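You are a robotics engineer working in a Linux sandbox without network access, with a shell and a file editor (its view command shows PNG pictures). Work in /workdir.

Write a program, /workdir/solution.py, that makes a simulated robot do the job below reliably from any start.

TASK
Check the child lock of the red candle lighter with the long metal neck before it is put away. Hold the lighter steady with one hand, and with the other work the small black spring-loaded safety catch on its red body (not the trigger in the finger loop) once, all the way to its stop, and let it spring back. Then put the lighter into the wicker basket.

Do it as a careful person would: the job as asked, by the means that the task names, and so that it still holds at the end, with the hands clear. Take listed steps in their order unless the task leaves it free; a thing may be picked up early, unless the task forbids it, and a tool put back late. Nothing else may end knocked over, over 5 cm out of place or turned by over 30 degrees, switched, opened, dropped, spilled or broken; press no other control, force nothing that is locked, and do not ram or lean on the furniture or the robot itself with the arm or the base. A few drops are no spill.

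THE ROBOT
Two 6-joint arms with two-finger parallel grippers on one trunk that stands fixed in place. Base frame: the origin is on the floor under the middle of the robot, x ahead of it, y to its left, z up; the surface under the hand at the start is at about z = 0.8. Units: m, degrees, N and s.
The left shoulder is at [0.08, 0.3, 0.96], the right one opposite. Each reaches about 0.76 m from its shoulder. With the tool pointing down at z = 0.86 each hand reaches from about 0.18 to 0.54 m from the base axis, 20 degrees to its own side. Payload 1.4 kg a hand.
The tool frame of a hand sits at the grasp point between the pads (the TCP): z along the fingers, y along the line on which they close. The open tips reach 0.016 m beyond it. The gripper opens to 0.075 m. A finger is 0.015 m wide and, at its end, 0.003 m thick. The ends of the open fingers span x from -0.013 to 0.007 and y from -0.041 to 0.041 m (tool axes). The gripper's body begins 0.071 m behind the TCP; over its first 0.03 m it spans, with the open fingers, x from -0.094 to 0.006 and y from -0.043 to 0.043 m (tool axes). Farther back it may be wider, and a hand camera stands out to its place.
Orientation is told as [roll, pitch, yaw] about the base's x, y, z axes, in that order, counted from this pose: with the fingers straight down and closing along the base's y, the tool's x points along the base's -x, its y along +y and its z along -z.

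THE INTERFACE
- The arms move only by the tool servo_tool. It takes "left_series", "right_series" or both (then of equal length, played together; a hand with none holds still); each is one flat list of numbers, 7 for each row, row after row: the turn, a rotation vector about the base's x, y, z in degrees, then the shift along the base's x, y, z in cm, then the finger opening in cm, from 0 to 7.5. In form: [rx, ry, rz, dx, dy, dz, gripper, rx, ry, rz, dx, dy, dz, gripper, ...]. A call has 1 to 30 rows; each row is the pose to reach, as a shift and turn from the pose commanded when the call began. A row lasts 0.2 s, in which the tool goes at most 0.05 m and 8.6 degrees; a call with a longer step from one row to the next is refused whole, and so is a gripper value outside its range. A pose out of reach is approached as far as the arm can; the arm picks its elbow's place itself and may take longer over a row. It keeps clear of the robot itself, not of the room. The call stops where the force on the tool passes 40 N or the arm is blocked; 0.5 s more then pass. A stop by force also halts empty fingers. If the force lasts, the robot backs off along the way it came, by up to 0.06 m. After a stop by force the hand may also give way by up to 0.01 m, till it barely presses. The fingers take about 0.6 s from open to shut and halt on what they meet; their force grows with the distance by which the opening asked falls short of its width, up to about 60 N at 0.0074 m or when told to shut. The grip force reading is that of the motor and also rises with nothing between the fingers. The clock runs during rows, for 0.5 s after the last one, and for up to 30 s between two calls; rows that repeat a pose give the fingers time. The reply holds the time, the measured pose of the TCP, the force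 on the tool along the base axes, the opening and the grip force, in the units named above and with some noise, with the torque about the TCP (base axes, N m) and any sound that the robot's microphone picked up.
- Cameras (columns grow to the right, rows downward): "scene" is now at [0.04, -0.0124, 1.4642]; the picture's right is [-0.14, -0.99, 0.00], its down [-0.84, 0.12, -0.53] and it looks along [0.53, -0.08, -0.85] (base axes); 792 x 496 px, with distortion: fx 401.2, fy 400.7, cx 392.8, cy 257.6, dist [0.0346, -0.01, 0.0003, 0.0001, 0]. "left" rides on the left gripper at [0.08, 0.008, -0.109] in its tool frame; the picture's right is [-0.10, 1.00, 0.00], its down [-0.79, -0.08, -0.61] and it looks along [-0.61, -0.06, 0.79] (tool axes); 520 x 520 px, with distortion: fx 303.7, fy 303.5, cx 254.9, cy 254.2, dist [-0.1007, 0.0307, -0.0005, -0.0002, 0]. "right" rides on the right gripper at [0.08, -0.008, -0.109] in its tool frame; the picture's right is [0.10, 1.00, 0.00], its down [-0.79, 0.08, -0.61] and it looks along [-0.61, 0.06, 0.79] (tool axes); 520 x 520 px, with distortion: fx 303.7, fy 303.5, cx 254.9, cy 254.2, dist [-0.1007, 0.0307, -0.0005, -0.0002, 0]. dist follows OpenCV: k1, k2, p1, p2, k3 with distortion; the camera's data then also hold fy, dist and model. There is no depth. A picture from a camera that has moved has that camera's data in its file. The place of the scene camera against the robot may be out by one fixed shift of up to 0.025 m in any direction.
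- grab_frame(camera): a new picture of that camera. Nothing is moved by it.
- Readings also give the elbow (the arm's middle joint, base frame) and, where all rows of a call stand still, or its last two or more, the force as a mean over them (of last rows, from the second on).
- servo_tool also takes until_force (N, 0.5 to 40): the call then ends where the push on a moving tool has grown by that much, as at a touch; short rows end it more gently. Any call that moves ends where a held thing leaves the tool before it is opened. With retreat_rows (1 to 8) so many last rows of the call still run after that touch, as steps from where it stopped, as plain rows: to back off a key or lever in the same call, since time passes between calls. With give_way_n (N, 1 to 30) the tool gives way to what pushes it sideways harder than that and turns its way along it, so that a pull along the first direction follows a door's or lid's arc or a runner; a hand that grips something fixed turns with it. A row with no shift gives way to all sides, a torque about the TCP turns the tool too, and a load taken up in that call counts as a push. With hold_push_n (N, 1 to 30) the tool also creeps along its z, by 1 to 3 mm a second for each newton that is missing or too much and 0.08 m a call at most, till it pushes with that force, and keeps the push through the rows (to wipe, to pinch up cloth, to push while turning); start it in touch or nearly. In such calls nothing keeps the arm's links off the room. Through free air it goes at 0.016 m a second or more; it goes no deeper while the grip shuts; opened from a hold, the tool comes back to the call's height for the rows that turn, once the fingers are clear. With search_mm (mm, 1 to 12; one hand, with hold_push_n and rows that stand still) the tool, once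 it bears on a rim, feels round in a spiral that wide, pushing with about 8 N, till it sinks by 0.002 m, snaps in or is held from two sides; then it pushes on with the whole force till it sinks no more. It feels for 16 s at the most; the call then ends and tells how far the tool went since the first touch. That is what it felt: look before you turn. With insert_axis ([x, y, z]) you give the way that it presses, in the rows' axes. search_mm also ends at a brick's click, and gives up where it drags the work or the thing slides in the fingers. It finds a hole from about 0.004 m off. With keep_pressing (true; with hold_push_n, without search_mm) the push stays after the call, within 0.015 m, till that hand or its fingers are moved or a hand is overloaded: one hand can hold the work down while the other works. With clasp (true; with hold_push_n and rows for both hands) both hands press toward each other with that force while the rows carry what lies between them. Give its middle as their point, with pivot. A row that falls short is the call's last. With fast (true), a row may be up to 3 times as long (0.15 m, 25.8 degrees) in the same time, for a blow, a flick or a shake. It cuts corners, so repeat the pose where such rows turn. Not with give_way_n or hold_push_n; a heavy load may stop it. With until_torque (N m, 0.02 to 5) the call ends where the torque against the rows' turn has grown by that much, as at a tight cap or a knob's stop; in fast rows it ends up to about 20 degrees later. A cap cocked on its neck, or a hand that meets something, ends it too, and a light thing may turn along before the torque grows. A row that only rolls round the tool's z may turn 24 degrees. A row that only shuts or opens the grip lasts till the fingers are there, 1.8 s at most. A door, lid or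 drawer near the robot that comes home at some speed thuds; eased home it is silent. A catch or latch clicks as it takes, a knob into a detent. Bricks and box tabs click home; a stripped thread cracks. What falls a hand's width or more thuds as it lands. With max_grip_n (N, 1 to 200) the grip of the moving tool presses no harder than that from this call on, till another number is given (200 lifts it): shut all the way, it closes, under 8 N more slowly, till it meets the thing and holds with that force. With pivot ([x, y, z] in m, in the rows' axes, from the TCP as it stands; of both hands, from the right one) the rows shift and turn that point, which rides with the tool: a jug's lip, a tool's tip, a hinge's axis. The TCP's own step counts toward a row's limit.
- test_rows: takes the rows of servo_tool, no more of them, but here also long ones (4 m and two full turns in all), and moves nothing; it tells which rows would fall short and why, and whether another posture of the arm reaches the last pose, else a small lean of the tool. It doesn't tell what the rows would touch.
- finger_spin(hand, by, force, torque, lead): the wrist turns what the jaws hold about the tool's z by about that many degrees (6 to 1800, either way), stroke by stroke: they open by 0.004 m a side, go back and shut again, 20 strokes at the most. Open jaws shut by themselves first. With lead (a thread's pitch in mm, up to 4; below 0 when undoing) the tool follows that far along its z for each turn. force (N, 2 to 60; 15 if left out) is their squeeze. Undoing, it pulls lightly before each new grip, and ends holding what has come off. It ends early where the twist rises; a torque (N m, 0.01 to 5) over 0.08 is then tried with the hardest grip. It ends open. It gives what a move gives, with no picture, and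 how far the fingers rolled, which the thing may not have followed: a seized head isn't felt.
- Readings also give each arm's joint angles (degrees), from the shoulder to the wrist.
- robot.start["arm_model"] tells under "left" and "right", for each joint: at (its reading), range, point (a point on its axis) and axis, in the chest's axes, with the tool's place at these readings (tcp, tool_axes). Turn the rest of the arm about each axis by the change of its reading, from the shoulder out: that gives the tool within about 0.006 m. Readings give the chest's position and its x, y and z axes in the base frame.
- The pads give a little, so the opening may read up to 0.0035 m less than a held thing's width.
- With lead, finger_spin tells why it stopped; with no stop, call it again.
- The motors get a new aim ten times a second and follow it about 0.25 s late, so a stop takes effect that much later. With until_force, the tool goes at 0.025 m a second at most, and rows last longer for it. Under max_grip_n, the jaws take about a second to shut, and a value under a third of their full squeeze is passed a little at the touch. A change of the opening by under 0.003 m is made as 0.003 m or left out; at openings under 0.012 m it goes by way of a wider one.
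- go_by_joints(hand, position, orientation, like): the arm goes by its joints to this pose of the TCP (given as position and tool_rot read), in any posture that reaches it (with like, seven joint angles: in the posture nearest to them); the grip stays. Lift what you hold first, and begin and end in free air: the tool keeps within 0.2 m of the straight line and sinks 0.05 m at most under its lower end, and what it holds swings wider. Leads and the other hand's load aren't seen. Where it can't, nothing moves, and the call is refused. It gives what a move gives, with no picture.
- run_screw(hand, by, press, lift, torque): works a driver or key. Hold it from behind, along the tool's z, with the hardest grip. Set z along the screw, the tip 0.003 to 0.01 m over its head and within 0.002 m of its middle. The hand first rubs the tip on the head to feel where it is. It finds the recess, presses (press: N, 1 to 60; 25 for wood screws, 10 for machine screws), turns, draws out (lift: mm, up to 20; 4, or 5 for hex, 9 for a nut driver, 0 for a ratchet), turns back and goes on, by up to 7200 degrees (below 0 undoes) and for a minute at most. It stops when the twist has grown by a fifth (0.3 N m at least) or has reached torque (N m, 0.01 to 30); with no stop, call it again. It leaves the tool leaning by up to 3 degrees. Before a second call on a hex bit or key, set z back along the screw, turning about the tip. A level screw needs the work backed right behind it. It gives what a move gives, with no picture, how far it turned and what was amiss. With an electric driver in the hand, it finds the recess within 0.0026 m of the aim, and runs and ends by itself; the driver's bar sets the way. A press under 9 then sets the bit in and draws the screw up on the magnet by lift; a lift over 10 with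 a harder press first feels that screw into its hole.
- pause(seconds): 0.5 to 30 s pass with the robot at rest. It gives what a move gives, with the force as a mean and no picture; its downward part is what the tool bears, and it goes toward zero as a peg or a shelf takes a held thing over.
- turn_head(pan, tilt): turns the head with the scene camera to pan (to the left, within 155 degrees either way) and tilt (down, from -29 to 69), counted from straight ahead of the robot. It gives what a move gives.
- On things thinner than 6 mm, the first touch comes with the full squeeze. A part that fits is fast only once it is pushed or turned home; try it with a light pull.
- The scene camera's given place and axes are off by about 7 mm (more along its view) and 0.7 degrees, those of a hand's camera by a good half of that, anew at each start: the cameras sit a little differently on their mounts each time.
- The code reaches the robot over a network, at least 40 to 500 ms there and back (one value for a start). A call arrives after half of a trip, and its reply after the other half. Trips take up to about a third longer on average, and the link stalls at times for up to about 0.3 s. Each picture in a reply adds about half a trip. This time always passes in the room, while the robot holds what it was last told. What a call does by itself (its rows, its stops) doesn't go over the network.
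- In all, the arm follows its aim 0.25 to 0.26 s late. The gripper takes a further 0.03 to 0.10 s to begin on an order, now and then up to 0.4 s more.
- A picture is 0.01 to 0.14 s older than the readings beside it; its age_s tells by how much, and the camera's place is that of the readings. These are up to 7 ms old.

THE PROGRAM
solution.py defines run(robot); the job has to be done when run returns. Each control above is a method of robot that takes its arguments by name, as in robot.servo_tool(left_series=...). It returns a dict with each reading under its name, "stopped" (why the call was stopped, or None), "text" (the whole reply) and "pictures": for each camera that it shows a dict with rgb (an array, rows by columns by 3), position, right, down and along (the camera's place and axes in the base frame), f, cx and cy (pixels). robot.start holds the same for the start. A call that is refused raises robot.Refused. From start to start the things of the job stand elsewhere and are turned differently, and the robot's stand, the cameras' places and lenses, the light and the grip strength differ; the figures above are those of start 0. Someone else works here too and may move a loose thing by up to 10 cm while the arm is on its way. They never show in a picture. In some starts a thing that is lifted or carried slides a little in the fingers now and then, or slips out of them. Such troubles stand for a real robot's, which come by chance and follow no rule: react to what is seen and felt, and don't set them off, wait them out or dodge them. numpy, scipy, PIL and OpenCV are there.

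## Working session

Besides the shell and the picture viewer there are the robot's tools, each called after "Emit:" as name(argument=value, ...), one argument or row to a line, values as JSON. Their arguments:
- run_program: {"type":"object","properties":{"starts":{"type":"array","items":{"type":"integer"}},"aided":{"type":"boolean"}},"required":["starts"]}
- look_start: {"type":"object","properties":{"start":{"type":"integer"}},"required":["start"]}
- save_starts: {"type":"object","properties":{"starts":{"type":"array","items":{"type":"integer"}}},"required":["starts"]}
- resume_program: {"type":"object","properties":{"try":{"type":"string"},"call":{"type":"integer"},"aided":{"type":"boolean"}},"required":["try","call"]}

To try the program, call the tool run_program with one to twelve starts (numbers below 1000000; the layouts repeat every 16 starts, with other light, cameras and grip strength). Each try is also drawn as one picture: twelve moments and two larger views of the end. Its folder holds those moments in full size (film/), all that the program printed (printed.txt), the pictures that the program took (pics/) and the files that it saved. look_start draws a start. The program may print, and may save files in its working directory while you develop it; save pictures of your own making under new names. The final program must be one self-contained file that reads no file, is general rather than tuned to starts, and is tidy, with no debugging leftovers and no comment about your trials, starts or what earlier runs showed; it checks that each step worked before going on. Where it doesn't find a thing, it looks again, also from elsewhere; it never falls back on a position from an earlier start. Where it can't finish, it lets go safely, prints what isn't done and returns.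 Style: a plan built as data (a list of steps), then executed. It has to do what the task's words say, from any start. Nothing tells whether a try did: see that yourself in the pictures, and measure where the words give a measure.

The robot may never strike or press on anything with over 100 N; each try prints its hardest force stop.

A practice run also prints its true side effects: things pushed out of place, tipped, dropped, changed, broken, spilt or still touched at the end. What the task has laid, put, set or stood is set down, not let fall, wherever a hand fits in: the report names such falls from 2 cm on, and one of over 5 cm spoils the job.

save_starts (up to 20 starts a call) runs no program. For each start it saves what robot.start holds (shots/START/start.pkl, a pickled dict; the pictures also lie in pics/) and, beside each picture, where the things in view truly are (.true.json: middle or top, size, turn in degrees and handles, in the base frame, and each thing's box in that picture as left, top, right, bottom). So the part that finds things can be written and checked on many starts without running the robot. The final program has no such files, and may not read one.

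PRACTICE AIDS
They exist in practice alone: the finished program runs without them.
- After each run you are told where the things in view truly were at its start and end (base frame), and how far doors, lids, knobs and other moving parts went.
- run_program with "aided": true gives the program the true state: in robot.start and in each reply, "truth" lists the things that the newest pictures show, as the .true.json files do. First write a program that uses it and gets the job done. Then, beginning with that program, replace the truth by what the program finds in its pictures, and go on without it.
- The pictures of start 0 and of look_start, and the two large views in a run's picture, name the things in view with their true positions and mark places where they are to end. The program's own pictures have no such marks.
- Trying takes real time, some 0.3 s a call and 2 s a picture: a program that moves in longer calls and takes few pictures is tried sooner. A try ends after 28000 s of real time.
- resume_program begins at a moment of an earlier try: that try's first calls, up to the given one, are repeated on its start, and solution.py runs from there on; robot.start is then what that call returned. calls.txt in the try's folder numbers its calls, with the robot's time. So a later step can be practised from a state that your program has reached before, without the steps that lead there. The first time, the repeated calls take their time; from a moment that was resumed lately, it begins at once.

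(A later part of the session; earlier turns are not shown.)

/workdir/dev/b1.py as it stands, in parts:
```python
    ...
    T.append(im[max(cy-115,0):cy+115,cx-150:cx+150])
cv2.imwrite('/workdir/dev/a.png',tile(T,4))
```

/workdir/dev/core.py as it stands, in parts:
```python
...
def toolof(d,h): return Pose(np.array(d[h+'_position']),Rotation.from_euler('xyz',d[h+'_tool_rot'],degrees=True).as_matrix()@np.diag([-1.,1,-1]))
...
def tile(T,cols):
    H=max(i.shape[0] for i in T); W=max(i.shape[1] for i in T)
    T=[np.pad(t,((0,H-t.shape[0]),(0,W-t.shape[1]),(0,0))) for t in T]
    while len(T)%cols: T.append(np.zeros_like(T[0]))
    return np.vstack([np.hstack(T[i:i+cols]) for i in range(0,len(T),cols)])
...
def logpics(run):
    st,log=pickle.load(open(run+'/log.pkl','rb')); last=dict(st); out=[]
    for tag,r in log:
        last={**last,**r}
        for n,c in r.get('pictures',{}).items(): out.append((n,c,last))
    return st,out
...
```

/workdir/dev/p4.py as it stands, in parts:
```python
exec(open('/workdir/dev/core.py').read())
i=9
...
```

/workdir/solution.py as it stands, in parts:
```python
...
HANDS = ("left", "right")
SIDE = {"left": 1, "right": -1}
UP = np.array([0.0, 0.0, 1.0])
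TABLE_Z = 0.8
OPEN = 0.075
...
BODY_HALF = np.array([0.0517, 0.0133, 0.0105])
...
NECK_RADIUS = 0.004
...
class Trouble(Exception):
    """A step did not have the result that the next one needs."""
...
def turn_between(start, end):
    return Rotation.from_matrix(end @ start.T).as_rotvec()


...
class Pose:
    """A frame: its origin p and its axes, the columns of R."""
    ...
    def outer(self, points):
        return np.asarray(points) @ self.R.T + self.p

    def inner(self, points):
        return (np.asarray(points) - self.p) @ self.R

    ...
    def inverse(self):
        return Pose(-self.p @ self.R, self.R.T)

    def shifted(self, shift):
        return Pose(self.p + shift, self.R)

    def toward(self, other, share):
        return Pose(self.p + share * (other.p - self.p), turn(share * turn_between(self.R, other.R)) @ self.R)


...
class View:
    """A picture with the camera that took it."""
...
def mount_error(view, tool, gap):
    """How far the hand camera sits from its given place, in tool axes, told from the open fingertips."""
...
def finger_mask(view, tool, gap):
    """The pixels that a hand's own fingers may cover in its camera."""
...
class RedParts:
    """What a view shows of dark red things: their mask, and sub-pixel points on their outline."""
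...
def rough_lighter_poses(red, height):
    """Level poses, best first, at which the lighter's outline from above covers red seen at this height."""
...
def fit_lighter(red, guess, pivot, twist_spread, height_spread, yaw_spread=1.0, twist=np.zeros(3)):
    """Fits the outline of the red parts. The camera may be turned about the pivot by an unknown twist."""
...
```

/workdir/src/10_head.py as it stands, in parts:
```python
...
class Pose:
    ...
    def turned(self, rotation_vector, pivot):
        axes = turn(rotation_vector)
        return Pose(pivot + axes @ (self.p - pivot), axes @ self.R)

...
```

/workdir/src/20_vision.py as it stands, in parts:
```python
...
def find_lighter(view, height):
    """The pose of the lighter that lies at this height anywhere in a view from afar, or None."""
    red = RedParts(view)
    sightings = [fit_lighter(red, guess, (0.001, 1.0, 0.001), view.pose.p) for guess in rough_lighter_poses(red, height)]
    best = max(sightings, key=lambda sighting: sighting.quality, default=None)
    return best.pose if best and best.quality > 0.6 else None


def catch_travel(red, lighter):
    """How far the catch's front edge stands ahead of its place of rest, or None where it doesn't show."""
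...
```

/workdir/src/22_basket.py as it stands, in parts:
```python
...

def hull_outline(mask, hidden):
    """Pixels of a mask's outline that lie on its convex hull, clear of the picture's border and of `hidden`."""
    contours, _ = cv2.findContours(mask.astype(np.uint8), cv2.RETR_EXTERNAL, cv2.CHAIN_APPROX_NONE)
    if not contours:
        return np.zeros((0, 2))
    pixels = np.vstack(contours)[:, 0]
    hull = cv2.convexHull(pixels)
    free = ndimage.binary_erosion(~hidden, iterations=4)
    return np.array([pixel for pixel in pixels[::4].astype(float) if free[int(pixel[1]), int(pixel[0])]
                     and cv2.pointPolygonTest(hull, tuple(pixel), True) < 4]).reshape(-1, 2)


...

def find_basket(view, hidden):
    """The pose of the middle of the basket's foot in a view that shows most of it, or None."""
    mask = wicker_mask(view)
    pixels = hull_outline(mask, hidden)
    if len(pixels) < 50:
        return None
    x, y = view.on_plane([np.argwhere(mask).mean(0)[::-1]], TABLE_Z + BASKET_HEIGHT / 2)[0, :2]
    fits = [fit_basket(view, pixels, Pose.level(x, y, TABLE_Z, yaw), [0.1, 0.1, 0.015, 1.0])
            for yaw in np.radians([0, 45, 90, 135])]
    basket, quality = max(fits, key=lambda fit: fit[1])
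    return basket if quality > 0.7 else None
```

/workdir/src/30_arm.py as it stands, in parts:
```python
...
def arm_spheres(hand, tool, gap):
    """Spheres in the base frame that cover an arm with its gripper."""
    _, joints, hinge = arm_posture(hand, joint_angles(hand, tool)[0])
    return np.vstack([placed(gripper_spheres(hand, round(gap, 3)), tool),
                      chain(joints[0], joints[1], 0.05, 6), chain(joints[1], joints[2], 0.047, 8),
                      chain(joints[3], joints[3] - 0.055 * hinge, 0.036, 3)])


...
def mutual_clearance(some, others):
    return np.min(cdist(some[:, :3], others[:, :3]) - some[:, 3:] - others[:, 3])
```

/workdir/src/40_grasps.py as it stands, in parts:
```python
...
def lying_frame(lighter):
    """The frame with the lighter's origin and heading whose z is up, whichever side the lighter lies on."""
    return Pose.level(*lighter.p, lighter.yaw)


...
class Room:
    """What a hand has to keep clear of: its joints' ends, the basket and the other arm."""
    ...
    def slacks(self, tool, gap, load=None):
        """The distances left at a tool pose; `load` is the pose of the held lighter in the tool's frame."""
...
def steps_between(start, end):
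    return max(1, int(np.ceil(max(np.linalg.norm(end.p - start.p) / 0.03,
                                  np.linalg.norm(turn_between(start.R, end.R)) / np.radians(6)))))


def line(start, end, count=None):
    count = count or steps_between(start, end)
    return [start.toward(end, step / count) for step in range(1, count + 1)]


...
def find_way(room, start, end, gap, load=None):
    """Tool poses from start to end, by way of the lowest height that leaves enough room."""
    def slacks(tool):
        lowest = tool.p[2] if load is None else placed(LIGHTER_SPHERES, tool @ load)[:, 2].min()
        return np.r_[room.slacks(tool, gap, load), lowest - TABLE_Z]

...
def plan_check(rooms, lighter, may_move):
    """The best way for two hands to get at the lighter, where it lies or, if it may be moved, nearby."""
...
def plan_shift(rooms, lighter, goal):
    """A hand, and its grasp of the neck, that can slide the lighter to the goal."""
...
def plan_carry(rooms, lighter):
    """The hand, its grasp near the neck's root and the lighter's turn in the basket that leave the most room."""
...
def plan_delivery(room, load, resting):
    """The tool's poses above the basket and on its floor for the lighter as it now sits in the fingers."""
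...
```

```bash
cd /workdir && cat > src/50_motion.py <<'EOF'


# ---------------------------------------------------------------- moving

class Arm:
    """One arm with its gripper and camera. Its poses are those of the tool as it truly is turned."""

    def __init__(self, robot, hand, readings):
        self.robot, self.hand, self.readings = robot, hand, readings
        self.opening = OPEN
        self.twist = np.zeros(3)
        self.way_out = []
        self.mount = None
        self.learn_mount(robot.start["pictures"][hand])

    @property
    def reading(self):
        axes = Rotation.from_euler("xyz", self.readings[f"{self.hand}_tool_rot"], degrees=True).as_matrix()
        return Pose(np.array(self.readings[f"{self.hand}_position"]), axes @ np.diag([-1.0, 1.0, -1.0]))

    @property
    def tool(self):
        return self.reading.turned(self.twist, self.reading.p)

    @property
    def gap(self):
        return max(self.readings[f"{self.hand}_finger_gap"], 0.0)

    @property
    def holds_neck(self):
        return self.opening == 0 and NECK_RADIUS < self.gap < 3 * NECK_RADIUS

    def learn_mount(self, picture):
        if self.mount is None and self.gap > 0.03:
            self.mount = mount_error(View(picture), self.reading, self.gap)

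    def look(self):
        """A new view from the hand's camera, and the red in it."""
        picture = self.robot.grab_frame(camera=self.hand)["pictures"][self.hand]
        self.learn_mount(picture)
        view = View(picture, np.zeros(3) if self.mount is None else self.reading.R @ self.mount)
        return RedParts(view, finger_mask(view, self.reading, self.gap))

    def play(self, way, **options):
        """Sends the tool through these poses; returns why it stopped early, or None."""
        start = self.tool
        for first in range(0, len(way), 24):
            poses = way[first:first + 24]
            rows = [[*np.degrees(turn_between(start.R, pose.R)), *100 * (pose.p - start.p), 100 * self.opening]
                    for pose in poses]
            reply = self.robot.servo_tool(**{f"{self.hand}_series": np.ravel(rows).tolist()}, **options)
            self.readings.update(reply)
            if reply["stopped"]:
                return reply["stopped"]
            start = poses[-1]
        return None

    def follow(self, way):
        stopped = self.play(way + way[-1:])
        if stopped:
            raise Trouble(f"the {self.hand} arm was stopped: {stopped}")

    def move(self, goal):
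        self.follow(line(self.tool, goal))

    def feel_toward(self, goal, step=0.004):
        """Moves slowly toward the goal; tells whether something was met on the way."""
        count = int(np.ceil(np.linalg.norm(goal.p - self.tool.p) / step))
        return self.play(line(self.tool, goal, max(count, steps_between(self.tool, goal))), until_force=5) is not None

    def set_fingers(self, opening, force=200):
        self.opening = opening
        self.play([self.tool] * 3, max_grip_n=force)

    def back_out(self):
        """Leaves the place of work by the way the hand came."""
        while self.way_out:
            self.play(line(self.tool, self.way_out.pop()))
EOF
cat > src/60_job.py <<'EOF'


# ---------------------------------------------------------------- the job

def park_pose(hand):
    return Pose(np.array([0.33, 0.33 * SIDE[hand], TABLE_Z + 0.13]), np.diag([-1.0, 1.0, -1.0]))


class Job:
    """The steps of the job, and what is known about the lighter and the basket."""

    def __init__(self, robot):
        self.robot = robot
        self.readings = dict(robot.start)
        self.arms = {hand: Arm(robot, hand, self.readings) for hand in HANDS}
        self.scene_shift = np.zeros(3)
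        self.lighter = self.basket = self.check = None
        self.carrier = self.resting = self.picked_at = None

    # ---- looking

    def scene_view(self):
        return View(self.robot.grab_frame(camera="scene")["pictures"]["scene"], self.scene_shift)

    def shift_scene(self, shift):
        """Corrects the scene camera's place, and with it what was found in its picture."""
        self.scene_shift = self.scene_shift + shift
        self.basket = self.basket.shifted(shift)

    def survey(self):
        """Finds the basket and the lighter; if need be with the arms aside and the head turned."""
        basket = lighter = None
        for head in (None, (0, 58), (22, 58), (-22, 58), (0, 68), (0, 45)):
            if head:
                self.park()
                self.readings.update(self.robot.turn_head(pan=head[0], tilt=head[1]))
            view = self.scene_view()
            basket = find_basket(view) or basket
            lighter = basket and find_lighter(view, basket.p[2] + BODY_HALF[2])
            if lighter:
                lift = (TABLE_Z - basket.p[2]) * UP
                self.basket, self.lighter = basket, lighter.shifted(lift)
                self.shift_scene(lift)
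                DBG('survey', head, 'lighter', self.lighter.p, np.degrees(self.lighter.yaw).round(1), 'basket', self.basket.p, np.degrees(self.basket.yaw).round(1))  #D
                return
        raise Trouble("the lighter isn't in sight" if basket else "the basket isn't in sight")

    def first_sight(self, arm):
        """Finds the lighter in a hand's camera near where it is expected; returns by how much that was off."""
        red, pivot = arm.look(), arm.reading.p
        guesses = [pose.turned(arm.twist, pivot).p for pose in rough_lighter_poses(red, self.lighter.p[2] + 0.003)]
        places = [self.lighter.p] + [np.r_[place[:2], self.lighter.p[2]] for place in guesses[:1]]
        best = max((fit_lighter(red, Pose(place, self.lighter.R), (0.007, 0.03, 0.05), pivot, arm.twist)
                    for place in places), key=lambda sighting: sighting.quality)
        offset = best.pose.p - self.lighter.p
        DBG('first sight', arm.hand, 'q %.2f' % best.quality, 'offset', offset * 1000, 'twist', np.degrees(best.twist))  #D
        if best.quality < 0.6 or np.linalg.norm(offset[:2]) > 0.04:
            raise Trouble("the lighter isn't where it was last seen")
        self.lighter, arm.twist = best.pose, best.twist
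        return offset

    def sight(self, arm):
        """Measures the lighter's pose anew with a hand's camera; returns the red in that view."""
        red = arm.look()
        sighting = fit_lighter(red, self.lighter, (0.005, 0.03, 0.02), arm.reading.p, arm.twist)
        DBG('sight', arm.hand, 'q %.2f' % sighting.quality, 'offset', (sighting.pose.p - self.lighter.p) * 1000, 'twist', np.degrees(sighting.twist), 'tip', lying_frame(sighting.pose).inner(arm.reading.turned(sighting.twist, arm.reading.p).outer(FINGERTIPS_MIDDLE)) * 1000)  #D
        if sighting.quality < 0.6 or np.linalg.norm(sighting.pose.p - self.lighter.p) > 0.015:
            raise Trouble("the lighter has moved")
        self.lighter, arm.twist = sighting.pose, sighting.twist
        return red

    # ---- moving

    def room(self, hand, mind_other_arm=False):
        other = self.arms[HANDS[hand == HANDS[0]]]
        spheres = arm_spheres(other.hand, other.tool, other.gap) if mind_other_arm else None
        return Room(hand, self.arms[hand].twist, self.basket, spheres)

    def rooms(self):
        return {hand: self.room(hand) for hand in HANDS}

    def travel(self, arm, goal, load=None):
        arm.follow(find_way(self.room(arm.hand, True), arm.tool, goal, max(arm.gap, arm.opening), load))

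    def park(self, *arms):
        for arm in arms or self.arms.values():
            arm.back_out()
            if np.linalg.norm(arm.tool.p - park_pose(arm.hand).p) > 0.03:
                self.travel(arm, park_pose(arm.hand))

    def above(self, grasp, height):
        return (lying_frame(self.lighter) @ grasp).shifted(height * UP)

    def off_grasp(self, arm, grasp):
        """How far the fingertips are from their place in a grasp, along, across and above the lighter."""
        return lying_frame(self.lighter).inner(arm.tool.outer(FINGERTIPS_MIDDLE)) - grasp.outer(FINGERTIPS_MIDDLE)

    def touch_down(self, arm, grasp, tolerance, lean_tolerance):
        """Brings the fingertips down into a grasp, by sight and then by touch."""
        for _ in range(4):
            for _ in range(4):
                arm.move(self.above(grasp, 0.014))
                self.sight(arm)
                lean = np.linalg.norm(turn_between(arm.tool.R, self.above(grasp, 0).R))
                if np.all(np.abs(self.off_grasp(arm, grasp)[:2]) < 0.7 * np.array(tolerance[:2])) and lean < lean_tolerance:
                    break
            for _ in range(3):
                arm.feel_toward(self.above(grasp, -0.018))
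                self.sight(arm)
                if self.off_grasp(arm, grasp)[2] < tolerance[2]:
                    break
            DBG('touch', self.off_grasp(arm, grasp) * 1000, 'lean', np.degrees(turn_between(self.above(grasp, 0).R, arm.tool.R) @ self.lighter.R), 'F', self.readings[arm.hand + '_wrist_force'])  #D
            if np.all(np.abs(self.off_grasp(arm, grasp)) < tolerance):
                return
        raise Trouble(f"the {arm.hand} fingertips don't get to their place")

    def take_neck(self, arm, grasp):
        """Shuts a hand on the neck of the lighter as it lies."""
        self.park(*(other for other in self.arms.values() if other is not arm and abs(other.tool.p[1]) < 0.27))
        arm.opening = NECK_OPENING
        along = lying_frame(self.lighter).R[:, 0] * max(grasp.p[0] - 0.06, 0)
        self.travel(arm, self.above(grasp, HOVER).shifted(-along))
        self.shift_scene(self.first_sight(arm) * [1, 1, 0])
        arm.way_out = [self.above(grasp, HOVER)]
        self.touch_down(arm, grasp, (0.008, 0.007, 0.005), np.radians(4))
        arm.set_fingers(0.0)
        DBG('gap', arm.gap)  #D
        if not arm.holds_neck:
            raise Trouble("the fingers missed the lighter's neck")

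    def let_go(self, arm):
        arm.set_fingers(NECK_OPENING)
        arm.back_out()

    # ---- checking the child lock

    def make_room(self):
        """Slides the lighter a little if both hands can't get at it where it lies."""
        self.check = plan_check(self.rooms(), self.lighter, may_move=False)
        DBG('check', self.check.holder, 'slack %.0f' % (self.check.slack * 1000))  #D
        if self.check.slack > 0.018:
            return
        goal = plan_check(self.rooms(), self.lighter, may_move=True).lighter
        hand, grasp = plan_shift(self.rooms(), self.lighter, goal)
        arm, from_basket = self.arms[hand], self.basket.inverse() @ goal
        self.take_neck(arm, grasp)
        start = arm.tool
        end = (self.basket @ from_basket).shifted((self.lighter.p[2] - goal.p[2]) * UP) @ self.lighter.inverse() @ start
        raised = [pose.shifted(0.015 * UP) for pose in (start, end)]
        arm.way_out = [end.shifted(HOVER * UP)]
        arm.follow(line(start, raised[0], 2) + line(*raised, 2 * steps_between(*raised)))
        arm.feel_toward(end.shifted(-0.02 * UP))
        self.let_go(arm)
        self.park(arm)
        self.survey()
        self.check = plan_check(self.rooms(), self.lighter, may_move=False)
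        DBG('check', self.check.holder, 'slack %.0f' % (self.check.slack * 1000))  #D
        if self.check.slack < 0.008:
            raise Trouble("there is no room for both hands at the lighter")

    def hold(self):
        self.take_neck(self.arms[self.check.holder], self.check.hold)

    def reach_catch(self):
        arm, pinch = self.arms[self.check.worker], self.check.pinch
        if self.room(arm.hand, True).slacks(self.above(pinch, 0), PINCH_OPENING).min() < 0.003:
            raise Trouble("there is no room for the second hand")
        arm.opening = PINCH_OPENING
        self.travel(arm, self.above(pinch, HOVER).shifted(-0.025 * self.lighter.R[:, 0]))
        self.first_sight(arm)
        arm.way_out = [self.above(pinch, HOVER).shifted(-0.025 * self.lighter.R[:, 0])]
        self.touch_down(arm, pinch, (0.004, 0.003, 0.003), np.radians(1.5))

    def catch_shown(self, arm):
        red = self.sight(arm)
        travel = catch_travel(red, self.lighter.turned(-arm.twist, arm.reading.p))
        DBG('catch', None if travel is None else round(travel * 1000, 1), 'gap', arm.gap, 'grip', self.readings[arm.hand + '_finger_force'])  #D
        return travel

    def work_catch(self):
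        arm = self.arms[self.check.worker]
        self.catch_shown(arm)
        arm.move(arm.tool.shifted(-0.004 * UP))
        arm.set_fingers(0.044)
        self.catch_shown(arm)
        for force in (28, 40):
            arm.set_fingers(0.02, force)
            self.catch_shown(arm)
        arm.set_fingers(PINCH_OPENING)
        self.catch_shown(arm)

    def release(self):
        self.park(self.arms[self.check.worker])
        self.let_go(self.arms[self.check.holder])

    # ---- putting it away

    def pick_up(self):
        hand, grasp, self.resting = plan_carry(self.rooms(), self.lighter)
        self.carrier = self.arms[hand]
        self.take_neck(self.carrier, grasp)
        self.picked_at = self.carrier.tool
        self.sight(self.carrier)
        self.load = self.carrier.tool.inverse() @ self.lighter
        self.carrier.back_out()
        self.feel_load()

    def feel_load(self):
        arm = self.carrier
        if not arm.holds_neck:
            raise Trouble("the lighter has slipped out of the fingers")
        red = arm.look()
        sighting = fit_lighter(red, arm.reading @ self.load, (0.004, 0.02, 0.1), arm.reading.p)
        load = arm.reading.inverse() @ sighting.pose.turned(-sighting.twist, arm.reading.p)
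        DBG('load q %.2f' % sighting.quality, 'slid', (load.p - self.load.p) * 1000, np.degrees(turn_between(self.load.R, load.R)), 'gap', arm.gap)  #D
        if sighting.quality > 0.6:
            self.load = load

    def carry(self):
        arm = self.carrier
        above, _ = plan_delivery(self.room(arm.hand), self.load, self.resting)
        self.travel(arm, above, self.load)
        self.feel_load()
        self.scene_view()  #D

    def set_down(self):
        arm = self.carrier
        above, down = plan_delivery(self.room(arm.hand), self.load, self.resting)
        arm.move(above)
        arm.way_out = [above]
        arm.move(above.toward(down, 0.5))
        arm.look(); self.scene_view()  #D
        arm.move(above.toward(down, 0.85))
        met = arm.feel_toward(down.shifted(-0.025 * UP))
        DBG('floor', met, (arm.tool.p - down.p) * 1000, 'F', self.readings[arm.hand + '_wrist_force'])  #D
        self.feel_load()
        self.scene_view()  #D
        arm.set_fingers(RELEASE_OPENING)
        arm.look()  #D
        self.park(arm)

    def confirm(self):
        self.survey()

    def recover(self):
        for arm in self.arms.values():
            if arm.opening < NECK_OPENING:
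                arm.set_fingers(NECK_OPENING)
        self.park()
EOF
cat > src/90_run.py <<'EOF'


PLAN = [
    ("check the child lock", [Job.survey, Job.make_room, Job.hold, Job.reach_catch, Job.work_catch, Job.release]),
    ("put the lighter into the basket", [Job.park, Job.survey, Job.pick_up, Job.carry, Job.set_down, Job.confirm]),
]


def run(robot):
    job = Job(robot)
    for name, steps in PLAN:
        for attempt in range(3):
            try:
                for step in steps:
                    DBG('==', step.__name__)  #D
                    step(job)
                break
            except Trouble as trouble:
                print(f"{name}: {trouble}")
                job.recover()
        else:
            print("not done:", name)
            return
EOF
cat > dev/harness.py <<'EOF'


import pickle
np.set_printoptions(precision=3, suppress=True, linewidth=220)
class _Rec:
    def __init__(s, robot): s._r = robot; s.start = robot.start; s.Refused = robot.Refused; s.log = []; s.seen = None
    def __getattr__(s, name):
        def call(**kw):
            r = getattr(s._r, name)(**kw); s.log.append(((name, kw), r))
            if r.get('stopped') and 'until_force' not in kw: print('      STOP', len(s.log), r['stopped'])
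            T = {t['name']: t for t in r.get('truth') or []}
            if 'lighter safety button' in T and name == 'grab_frame':
                now = (T['lighter safety button'].get('now'), T.get('lighter trigger', {}).get('now'), T['candle lighter']['centre'], T['candle lighter']['yaw'], T['candle lighter']['tilt'])
                if now != s.seen: print('        truth', len(s.log), *now)
                s.seen = now
            return r
        return call
_run = run
def run(robot):
    global DBG
    rec = _Rec(robot); lines = []
    def DBG(*a, level=1):
        if level <= 1: lines.append(' '.join([f'[{len(rec.log)}]'] + [str(np.round(x, 1 if np.abs(x).max() > 1.3 else 3)) if isinstance(x, np.ndarray) else str(x) for x in a]))
    global print
    import builtins
    def print(*a):
        t = ' '.join(map(str, a)); lines.append(t)
        if not t.startswith('        truth'): builtins.print(t)
    try: _run(rec)
    finally:
        pickle.dump((robot.start, rec.log), open('log.pkl', 'wb')); open('dbg.txt', 'w').write('\n'.join(lines) + '\n')
EOF
cat > dev/build.sh <<'EOF'
#!/bin/bash
cd /workdir
if [ "$1" = final ]; then cat src/*.py | grep -v '#D$' > solution.py; else cat src/*.py dev/harness.py > solution.py; fi
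python -m pyflakes solution.py 2>/dev/null | head; python -c "import ast;ast.parse(open('/workdir/solution.py').read())"; wc -l solution.py
EOF
chmod +x dev/build.sh
python - <<'EOF'
s=open('/workdir/src/22_basket.py').read()
s=s.replace('''def hull_outline(mask, hidden):
    """Pixels of a mask's outline that lie on its convex hull, clear of the picture's border and of `hidden`."""''','''def hull_outline(mask):
    """Pixels of a mask's outline that lie on its convex hull, clear of the picture's border."""''')
s=s.replace("free = ndimage.binary_erosion(~hidden, iterations=4)","free = ndimage.binary_erosion(np.ones_like(mask), iterations=6)")
s=s.replace("def find_basket(view, hidden):","def find_basket(view):").replace("hull_outline(mask, hidden)","hull_outline(mask)")
open('/workdir/src/22_basket.py','w').write(s)
EOF
dev/build.sh
```

```text
1125 solution.py
```

Emit:
run_program(
  starts=[0],
  aided=true,
)

```text
start 0: the program ran to its end; ended at 202 s after 155 calls; force stops 0; side effects: none; picture: runs/007_start0/film.png
truly, at the start (base frame, m): candle lighter middle [0.341, 0.056, 0.81], turned 101.0 degrees; lighter safety button middle [0.337, 0.006, 0.823], slid to -0.0 (shut 0.0, open 0.012); wicker basket middle [0.67, 0.03, 0.865], turned 90.0 degrees; candle snuffer middle [0.452, -0.4, 0.824], turned 0.0 degrees; sponge middle [0.62, -0.32, 0.816]; first table drawer middle [0.504, 0.417, 0.682], slid to 0.0 (shut 0.0, open 0.34); drinking glass middle [0.6, -0.5, 0.855], turned 0.0 degrees; stylus middle [0.643, 0.42, 0.805], turned 8.0 degrees; lighter trigger middle [0.36, 0.009, 0.81], slid to -0.0 (shut 0.0, open 0.008); third table drawer middle [0.504, -0.527, 0.682], slid to 0.0 (shut 0.0, open 0.34); second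 table drawer middle [0.504, -0.055, 0.682], slid to 0.0 (shut 0.0, open 0.34); lid middle [0.63, 0.6, 0.848], turned -80.0 degrees; clay mask jar middle [0.63, 0.6, 0.825], turned -80.0 degrees; screw-top bubble bath bottle middle [0.79, -0.27, 0.891], turned -90.0 degrees; makeup brush middle [0.69, 0.515, 0.816], turned 4.0 degrees; lid middle [0.79, -0.27, 0.978], turned -90.0 degrees
truly, at the end (base frame, m): candle lighter middle [0.324, 0.052, 0.81], turned 98.0 degrees; lighter safety button middle [0.318, 0.002, 0.823], slid to -0.0 (shut 0.0, open 0.012); wicker basket middle [0.67, 0.03, 0.865], turned 90.0 degrees; candle snuffer middle [0.452, -0.4, 0.824], turned 0.0 degrees; sponge middle [0.62, -0.32, 0.816]; first table drawer middle [0.504, 0.417, 0.682], slid to 0.0 (shut 0.0, open 0.34); drinking glass middle [0.6, -0.5, 0.855], turned 0.0 degrees; lighter trigger middle [0.34, 0.003, 0.81], slid to -0.0 (shut 0.0, open 0.008); stylus middle [0.643, 0.42, 0.805], turned 8.0 degrees; third table drawer middle [0.504, -0.527, 0.682], slid to 0.0 (shut 0.0, open 0.34); second table drawer middle [0.504, -0.055, 0.682], slid to 0.0 (shut 0.0, open 0.34); makeup brush middle [0.69, 0.515, 0.816], turned 4.0 degrees
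truly, parts that move: lighter safety button slides from 0 (shut) to 12 (open) mm: -0 at the start, -0 to -0 on the way, -0 at the end; first table drawer slides from 0 (shut) to 340 (open) mm: 0 at the start, 0 to 0 on the way, 0 at the end; lighter trigger slides from 0 (shut) to 8 (open) mm: -0 at the start, -0 to -0 on the way, -0 at the end; third table drawer slides from 0 (shut) to 340 (open) mm: 0 at the start, 0 to 0 on the way, 0 at the end; second table drawer slides from 0 (shut) to 340 (open) mm: 0 at the start, 0 to 0 on the way, 0 at the end
check the child lock: the right fingertips don't get to their place
check the child lock: the right fingertips don't get to their place
check the child lock: the right fingertips don't get to their place
not done: check the child lock
```

```bash
cd /workdir && head -60 runs/007_start0/dbg.txt | cut -c1-200; wc -l solution.py src/*.py
```

```text
[0] == survey
        truth 1 -0.0 -0.0 [0.341, 0.056, 0.81] 101.0 0
[1] survey None lighter [0.333 0.045 0.81 ] 101.2 basket [0.674 0.036 0.8  ] 90.3
[1] == make_room
[1] check left slack 27
[1] == hold
[5] first sight left q 0.88 offset [-4.7 -6.  -1.7] twist [-0.937 -0.704  0.79 ]
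[7] sight left q 0.63 offset [ 2.7 -2.9 -0.2] twist [-1.123 -0.757  0.632] tip [113.3   4.7   0.4]
[9] sight left q 0.63 offset [-2.3  3.2  1. ] twist [-1.031 -0.94   0.39 ] tip [105.9  -1.5 -10.3]
[9] touch [-4.1 -1.5  0.2] lean [-0.6  0.6 -1.6] F [1.3, 0.4, 1.5]
[10] gap 0.0071
[10] == reach_catch
        truth 12 -0.0 -0.0 [0.335, 0.054, 0.811] 100.0 0
[12] first sight right q 0.99 offset [-8.   5.2  2.2] twist [-2.1  0.4  4.6]
[14] sight right q 0.97 offset [-2.2  2.6  2.8] twist [-1.4  0.9  4.7] tip [-23.   -4.8  23.4]
[16] sight right q 0.99 offset [-0.237  0.797 -0.301] twist [-1.   1.1  4.8] tip [-18.3  -0.1  23. ]
[18] sight right q 0.99 offset [0.36  0.008 0.23 ] twist [-1.   1.6  4.8] tip [-18.5   0.7  15.5]
[20] sight right q 0.98 offset [-0.049  0.222 -0.254] twist [-0.8  1.5  4.9] tip [-18.6   1.2  15.6]
[22] sight right q 0.98 offset [-0.012  0.061 -0.02 ] twist [-0.7  1.5  4.9] tip [-18.7   1.2  15.6]
[22] touch [1.3 1.2 6.6] lean [ 0.622 -1.032  0.424] F [-0.5, -1.4, -0.6]
[24] sight right q 0.99 offset [0.239 0.18  0.347] twist [-0.7  2.   4.9] tip [-21.2   1.1  18.1]
[26] sight right q 0.96 offset [ 0.246 -0.186 -0.478] twist [-0.8  1.9  4.9] tip [-18.1  -1.9  15. ]
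[28] sight right q 0.98 offset [ 0.103 -0.177  0.032] twist [-0.8  1.7  4.9] tip [-18.4  -2.1  15.2]
[30] sight right q 0.97 offset [-0.2   0.18  0.06] twist [-0.9  1.8  4.9] tip [-18.6  -2.4  15.1]
[30] touch [ 1.4 -2.4  6.1] lean [-0.522 -0.166 -0.122] F [3.7, 2.6, 0.0]
[32] sight right q 0.99 offset [-0.092 -0.296  0.385] twist [-0.9  1.8  4.9] tip [-22.9   4.   16.3]
[34] sight right q 0.98 offset [ 0.734 -0.43   0.198] twist [-1.   1.6  4.9] tip [-20.6   1.3  19.7]
[36] sight right q 0.99 offset [-0.31   0.181 -0.386] twist [-0.9  1.7  4.9] tip [-20.4   1.1  19.1]
[38] sight right q 0.99 offset [-0.085  0.167 -0.09 ] twist [-0.9  1.7  4.9] tip [-18.5  -1.8  14.9]
[40] sight right q 0.99 offset [ 0.03  -0.052  0.108] twist [-0.9  1.7  4.9] tip [-18.6  -1.6  14.8]
[40] touch [ 1.4 -1.6  5.8] lean [-0.453 -0.09   0.099] F [0.2, 1.0, 1.1]
[42] sight right q 0.98 offset [ 1.294 -0.785  0.011] twist [-0.8  1.6  5. ] tip [-20.4   4.1  16.2]
[44] sight right q 0.98 offset [ 0.341 -0.166  0.14 ] twist [-0.6  1.7  5.1] tip [-20.1   0.8  22.5]
[46] sight right q 0.99 offset [-0.629  0.341 -0.492] twist [-0.8  1.6  5. ] tip [-19.6  -0.   22.8]
[48] sight right q 0.98 offset [-0.211  0.191  0.263] twist [-0.7  1.8  5.1] tip [-18.5  -1.9  15.3]
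[50] sight right q 0.98 offset [-0.112 -0.117  0.08 ] twist [-0.9  1.8  5. ] tip [-18.3  -1.8  15.4]
[50] touch [ 1.7 -1.8  6.4] lean [-0.197 -0.237  0.136] F [2.8, 2.1, 0.2]
check the child lock: the right fingertips don't get to their place
[55] == survey
        truth 56 -0.0 -0.0 [0.335, 0.054, 0.81] 100.0 0
[56] survey None lighter [0.322 0.037 0.81 ] 99.7 basket [0.668 0.03  0.8  ] 90.3
[56] == make_room
[56] check left slack 27
[56] == hold
[58] first sight left q 0.90 offset [ 0.443  0.545 -1.053] twist [-1.129 -1.04   0.748]
[60] sight left q 0.73 offset [ 2.  -5.1 -0.9] twist [-1.182 -1.104  0.589] tip [112.1   3.3   4.6]
[62] sight left q 0.69 offset [-1.2  1.9  0.1] twist [-1.1 -1.5  0.3] tip [109.3  -3.   -9.3]
[62] touch [-0.7 -3.   1.2] lean [-1.   0.3 -1.7] F [-0.6, -0.1, -0.1]
[63] gap 0.0071
[63] == reach_catch
        truth 65 -0.0 -0.0 [0.329, 0.053, 0.811] 99.0 0
[65] first sight right q 0.98 offset [-10.4   9.1   4.2] twist [-1.7  0.8  6.3]
[67] sight right q 1.00 offset [-1.2  3.   1.8] twist [-1.   1.2  6.4] tip [-20.9  -3.1  24.6]
[69] sight right q 0.98 offset [ 0.012  0.101 -0.418] twist [-1.   1.6  6.4] tip [-18.3  -0.2  24.4]
        truth 71 -0.0 -0.0 [0.33, 0.053, 0.811] 99.0 0
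[71] sight right q 0.98 offset [ 0.734  0.589 -0.03 ] twist [-0.7  1.5  6.4] tip [-19.6   1.6  15.5]
[73] sight right q 0.97 offset [-0.247 -0.043 -0.19 ] twist [-0.6  1.6  6.5] tip [-19.5   1.2  15.4]
[75] sight right q 0.97 offset [ 0.036 -0.014 -0.064] twist [-0.5  1.6  6.5] tip [-19.5   1.2  15.5]
[75] touch [0.5 1.2 6.5] lean [ 0.128 -0.605  0.204] F [-1.5, -0.1, -0.6]
[77] sight right q 0.97 offset [0.267 0.117 0.013] twist [-0.5  1.6  6.5] tip [-22.8   4.1  21.3]
  1125 solution.py
   131 src/10_head.py
     3 src/15_dbg.py
   229 src/20_vision.py
    62 src/22_basket.py
   102 src/30_arm.py
   217 src/40_grasps.py
    78 src/50_motion.py
   249 src/60_job.py
    23 src/90_run.py
  2219 total
```

```bash
cd /workdir && cat > dev/lg.py <<'EOF'
exec(open('/workdir/dev/core.py').read())
run=sys.argv[1]; st,log=pickle.load(open(run+'/log.pkl','rb'))
for k in range(int(sys.argv[2]),int(sys.argv[3])+1):
    (n,kw),r=log[k-1]
    if n=='servo_tool':
        h='left' if 'left_series' in kw else 'right'; rows=np.reshape(kw[h+'_series'],(-1,7))
        print(k,h,len(rows),rows[-1].round(1),{a:b for a,b in kw.items() if 'series' not in a},'t',r['time_s'],r[h+'_position'],r[h+'_tool_rot'],'F',r[h+'_wrist_force'],'gap',r[h+'_finger_gap'],r[h+'_finger_force'],r['stopped'] or '')
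EOF
cat > dev/pv.py <<'EOF'
exec(open('/workdir/dev/core.py').read())
run=sys.argv[1]; st,log=pickle.load(open(run+'/log.pkl','rb')); T=[]
cols=int(sys.argv[2]); sc=float(sys.argv[3]); crop=None
for a in sys.argv[4:]:
    if ',' in a: crop=list(map(int,a.split(','))); continue
    (n,kw),r=log[int(a)-1]; c=list(r['pictures'].values())[0]; im=c['rgb'][:,:,::-1]
    if crop: im=im[crop[1]:crop[3],crop[0]:crop[2]]
    im=cv2.resize(im,None,fx=sc,fy=sc,interpolation=cv2.INTER_CUBIC if sc>1 else cv2.INTER_AREA); cv2.putText(im,a,(4,16),0,0.6,(0,255,255),2); T.append(im)
cv2.imwrite('/workdir/dev/a.png',tile(T,cols))
EOF
python dev/lg.py runs/007_start0 8 23; python dev/pv.py runs/007_start0 3 1 9 12 120,140,380,400 22; python - <<'EOF'
exec(open('/workdir/dev/core.py').read())
for run in ('006_start0','007_start0'):
    st,log=pickle.load(open('/workdir/runs/'+run+'/log.pkl','rb'))
    print([mount_error(View(st['pictures'][h]),toolof(st,h),0.075) for h in HANDS])
EOF
ls runs/007_start0/film
```

```text
8 left 8 [ 0.2 -0.3  0.9  0.5 -0.2 -2.9  4. ] {'until_force': 5} t 17.0 [0.3077, 0.1474, 0.8147] [0.1, -21.4, -80.2] F [1.3, 0.4, 1.5] gap 0.04 0.0 stopped in row 6 (left hand): the force on the tool changed by as much as was asked; the commanded pose now lies on the row's line, as far along as the tool got
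10 left 3 [0. 0. 0. 0. 0. 0. 0.] {'max_grip_n': 200} t 19.0 [0.3049, 0.1472, 0.8158] [-0.8, -21.4, -79.9] F [0.1, -0.1, 1.8] gap 0.0071 60.1 
11 right 16 [ 8.8  0.8 12.   1.  32.3 -3.4  5.4] {} t 23.2 [0.3411, -0.0083, 0.8969] [8.2, -0.7, 11.9] F [-3.5, -2.7, -0.4] gap 0.054 0.0 
13 right 3 [ 2.2  0.3 -6.4 -1.4  3.1 -4.6  5.4] {} t 26.0 [0.33, 0.0229, 0.8536] [11.0, -0.8, 5.6] F [-1.6, -1.4, 2.0] gap 0.054 0.1 
15 right 2 [-1.2 -0.5 -0.4 -0.5  0.2 -0.   5.4] {} t 27.6 [0.3242, 0.0276, 0.8529] [10.2, -1.0, 5.3] F [0.7, 0.1, 1.6] gap 0.054 0.0 
17 right 8 [-0.8 -0.4 -0.4  0.  -0.1 -3.2  5.4] {'until_force': 5} t 29.9 [0.3239, 0.0273, 0.8456] [10.2, -1.0, 5.1] F [0.7, -1.0, 0.3] gap 0.054 0.0 stopped in row 5 (right hand): the force on the tool changed by as much as was asked; the commanded pose now lies on the row's line, as far along as the tool got
19 right 7 [-0.8 -0.8 -0.2  0.1 -0.1 -2.4  5.4] {'until_force': 5} t 31.9 [0.3234, 0.0273, 0.8455] [10.0, -1.0, 5.1] F [-2.8, -2.4, 0.6] gap 0.054 0.0 stopped in row 4 (right hand): the force on the tool changed by as much as was asked; the commanded pose now lies on the row's line, as far along as the tool got
21 right 7 [-0.8 -0.8 -0.4  0.1 -0.1 -2.5  5.4] {'until_force': 5} t 33.7 [0.3234, 0.0272, 0.8455] [10.0, -1.0, 5.1] F [-0.5, -1.4, -0.6] gap 0.054 0.1 stopped in row 2 (right hand): the force on the tool changed by as much as was asked; the commanded pose now lies on the row's line, as far along as the tool got
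23 right 2 [-0.9 -0.8 -0.4  0.1 -0.1  0.7  5.4] {} t 35.3 [0.324, 0.0254, 0.8484] [8.5, -1.4, 4.8] F [3.2, 1.5, -1.5] gap 0.054 0.0 
[array([ 0.0016,  0.0008, -0.0094]), array([ 0.0015,  0.0003, -0.0016])]
[array([ 0.0016,  0.0008, -0.0094]), array([ 0.0015,  0.0003, -0.0016])]
00_0s.png
01_15s.png
02_35s.png
03_46s.png
04_67s.png
05_78s.png
06_97s.png
07_114s.png
08_138s.png
09_147s.png
10_174s.png
11_202s.png
```

View /workdir/dev/a.png

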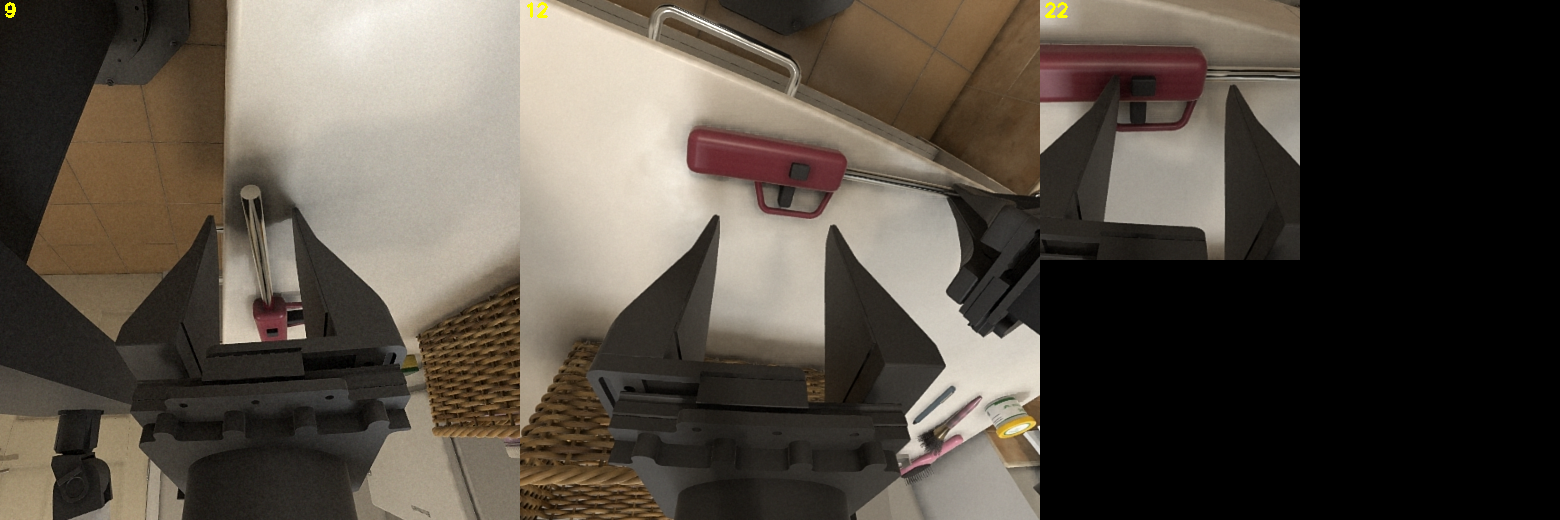

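```bash
cd /workdir && grep -A3 -E "^touch right|^press" runs/006_start0/printed.txt | cut -c1-220; python - <<'EOF'
exec(open('/workdir/dev/core.py').read())
st,log=pickle.load(open('/workdir/runs/007_start0/log.pkl','rb'))
for k in (10,11,13,15,17,19,21,23,25,27):
    r=log[k-1][1]; print(k,r['left_position'],r['left_tool_rot'],r['left_wrist_force'],r['left_moment'],'| R',r['right_moment'],r['right_joint angles'],round(1000*mutual_clearance(arm_spheres('left',toolof(r,'left'),0.007),arm_spheres('right',toolof(r,'right'),0.054))))
print(log[16][1]['text'])
im=cv2.imread('/workdir/runs/007_start0/film/02_35s.png'); print(im.shape); cv2.imwrite('/workdir/dev/a.png',im)
EOF
```

```text
touch right t 24.3 cmd [  0.   0. -30.] [0. 0. 0.] got [ 0.2  0.8 -2.3] [ 0.2 -0.3  0. ] z 0.8374 F [7.0, 6.6, 0.8] gap 0.054 stopped in row 4 (right hand): the force on the tool changed by as much as was asked; the comm
   see right q 0.91 vs truth [-5.9 11.   0.8] twist [-1.4  3.5  3.6] tip in lighter [-20.1  -1.4  10.4]
      truth catch -0.0 trig -0.0 [0.379, 0.016, 0.81] 104.0 0
press right t 25.9 cmd [ 0.  0. -4.] [0. 0. 0.] got [-0.2  0.3 -0.6] [ 0.2 -0.1  0. ] z 0.8368 F [3.5, 3.6, 2.5] gap 0.054 
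pinch right t 27.6 cmd [-0.  0.  0.] [0. 0. 0.] got [-0.3 -0.1 -0.3] [-0.3 -0.1 -0. ] z 0.8365 F [-4.0, -3.7, -0.6] gap 0.0423 
   see right q 0.92 vs truth [-5.7 11.3  0.4] twist [-1.1  3.6  3.9] tip in lighter [-20.1  -1.2   9.9]
      truth catch -0.0 trig -0.0 [0.379, 0.016, 0.81] 103.0 0
10 [0.3049, 0.1472, 0.8158] [-0.8, -21.4, -79.9] [0.1, -0.1, 1.8] [0.0, 0.14, 0.02] | R [0.0, 0.03, 0.01] [-5.3, 10.9, 0.0, 104.4, 64.8, 90.3, -5.1] 365
11 [0.3053, 0.1472, 0.8157] [-0.7, -21.4, -80.0] [-0.7, -0.5, 1.8] [0.0, 0.11, 0.0] | R [-0.02, -0.06, 0.08] [40.3, 35.6, 0.0, 77.0, 62.9, 83.1, 28.6] 57
13 [0.3054, 0.1472, 0.8157] [-0.6, -21.4, -80.0] [-0.6, 0.3, 0.4] [0.0, 0.07, -0.02] | R [-0.03, -0.06, 0.02] [43.2, 37.9, 0.0, 83.8, 50.9, 81.8, 38.1] 24
15 [0.3054, 0.1472, 0.8157] [-0.6, -21.4, -80.0] [-0.3, 0.2, 1.6] [0.03, 0.06, -0.03] | R [0.02, 0.02, 0.08] [44.4, 37.9, 0.0, 83.8, 51.1, 82.8, 39.5] 18
17 [0.3053, 0.147, 0.8158] [-0.6, -21.4, -80.0] [-0.7, 0.1, 0.6] [0.01, 0.0, -0.03] | R [-0.08, -0.01, 0.06] [44.5, 38.3, 0.0, 84.8, 49.6, 82.8, 39.7] 16
19 [0.3052, 0.1469, 0.8158] [-0.6, -21.4, -80.1] [0.2, 0.3, -0.2] [-0.03, 0.02, -0.04] | R [0.02, 0.03, 0.05] [44.5, 38.4, 0.0, 84.8, 49.7, 82.9, 39.8] 15
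21 [0.3052, 0.1469, 0.8158] [-0.6, -21.4, -80.1] [0.9, -0.9, 0.6] [-0.04, 0.0, 0.0] | R [0.02, -0.05, 0.0] [44.6, 38.3, 0.0, 84.8, 49.7, 82.9, 39.8] 15
23 [0.3053, 0.1469, 0.8158] [-0.6, -21.4, -80.1] [-0.8, 0.1, -0.6] [-0.01, 0.0, -0.01] | R [0.01, 0.01, 0.04] [44.8, 38.3, 0.0, 84.0, 51.2, 84.4, 40.3] 16
25 [0.3053, 0.1469, 0.8158] [-0.5, -21.4, -80.1] [0.7, 0.2, -0.1] [-0.04, -0.06, 0.01] | R [-0.08, 0.06, 0.05] [44.9, 38.3, 0.0, 84.6, 49.3, 84.4, 40.3] 14
27 [0.3054, 0.1469, 0.8158] [-0.5, -21.4, -80.2] [1.3, 0.0, 0.1] [0.02, -0.03, -0.01] | R [-0.01, 0.02, -0.03] [44.8, 38.2, 0.0, 84.8, 49.2, 84.4, 40.3] 14
time_s: 29.9
left_position: [0.3053, 0.147, 0.8158]
left_tool_rot: [-0.6, -21.4, -80.0]
left_wrist_force: [-0.7, 0.1, 0.6]
left_moment: [0.01, 0.0, -0.03]
left_finger_gap: 0.0071
left_finger_force: 60.0
left_joint angles: [28.7, 10.2, 0.0, 133.3, 23.2, 73.0, -49.5]
left_elbow: [0.119, 0.268, 1.22]
right_position: [0.3239, 0.0273, 0.8456]
right_tool_rot: [10.2, -1.0, 5.1]
right_wrist_force: [0.7, -1.0, 0.3]
right_moment: [-0.08, -0.01, 0.06]
right_finger_gap: 0.054
right_finger_force: 0.0
right_joint angles: [44.5, 38.3, 0.0, 84.8, 49.6, 82.8, 39.7]
right_elbow: [0.1911, -0.1709, 1.1669]
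right joints allow a turn about the tool's z of: [80.0, -40.0]
chest position: [0.0, -0.0, 0.9599]
chest axes: [[1.0, 0.0, 0.0], [0.0, 1.0, 0.0], [0.0, 0.0, 1.0]]
head pan, tilt: [-8.2, 57.8]
stopped in row 5 (right hand): the force on the tool changed by as much as was asked; the commanded pose now lies on the row's line, as far along as the tool got
(400, 640, 3)
```

View /workdir/dev/a.png

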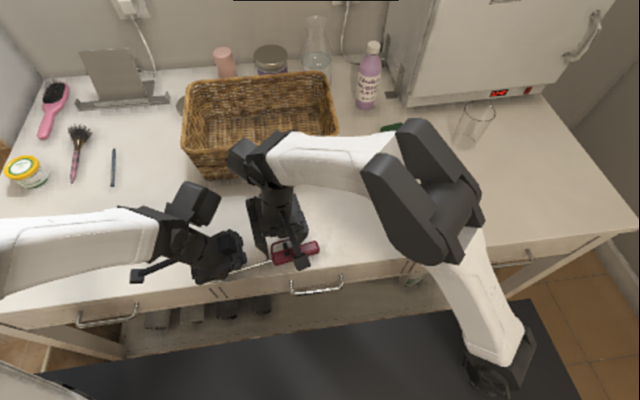

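```bash
cd /workdir && python dev/pv.py runs/007_start0 2 1.4 22 && python - <<'EOF'
import cv2,numpy as np
a=cv2.imread('/workdir/dev/a.png')[:,:728]
a=(255*(a/255.)**0.55).astype(np.uint8)
f=cv2.imread('/workdir/runs/007_start0/film/02_35s.png')[150:320,160:340]
f=(255*(cv2.resize(f,(770,728),interpolation=cv2.INTER_CUBIC)/255.)**0.6).astype(np.uint8)
cv2.imwrite('/workdir/dev/a.png',np.hstack([a,f]))
EOF
grep touch runs/007_start0/dbg.txt
```

```text
[9] touch [-4.1 -1.5  0.2] lean [-0.6  0.6 -1.6] F [1.3, 0.4, 1.5]
[22] touch [1.3 1.2 6.6] lean [ 0.622 -1.032  0.424] F [-0.5, -1.4, -0.6]
[30] touch [ 1.4 -2.4  6.1] lean [-0.522 -0.166 -0.122] F [3.7, 2.6, 0.0]
[40] touch [ 1.4 -1.6  5.8] lean [-0.453 -0.09   0.099] F [0.2, 1.0, 1.1]
[50] touch [ 1.7 -1.8  6.4] lean [-0.197 -0.237  0.136] F [2.8, 2.1, 0.2]
[62] touch [-0.7 -3.   1.2] lean [-1.   0.3 -1.7] F [-0.6, -0.1, -0.1]
[75] touch [0.5 1.2 6.5] lean [ 0.128 -0.605  0.204] F [-1.5, -0.1, -0.6]
[85] touch [ 3.1 -4.3  6.4] lean [-0.985 -0.362 -0.445] F [0.7, 0.9, 0.6]
[93] touch [ 1.6 -2.1  6.1] lean [-0.543 -0.107  0.191] F [-1.0, -1.0, 1.1]
[101] touch [ 1.5 -0.7  5.5] lean [-0.253  0.355 -0.083] F [-0.7, -1.3, 0.5]
[113] touch [-6.3 -2.1 -0.5] lean [-1.06   0.291 -0.833] F [0.8, -1.0, 0.1]
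[126] touch [0.2 1.9 6.1] lean [ 0.368 -0.097  0.107] F [-0.6, 0.3, -0.4]
[134] touch [ 0.5 -0.6  6.3] lean [-0.199 -0.02   0.033] F [-0.6, -0.7, 0.3]
[142] touch [ 0.6 -1.   6.1] lean [-0.402 -0.617  0.063] F [0.2, 0.0, -0.3]
[150] touch [ 1.5 -2.8  6.4] lean [-0.683 -0.43  -0.222] F [0.9, 0.2, 0.7]
```

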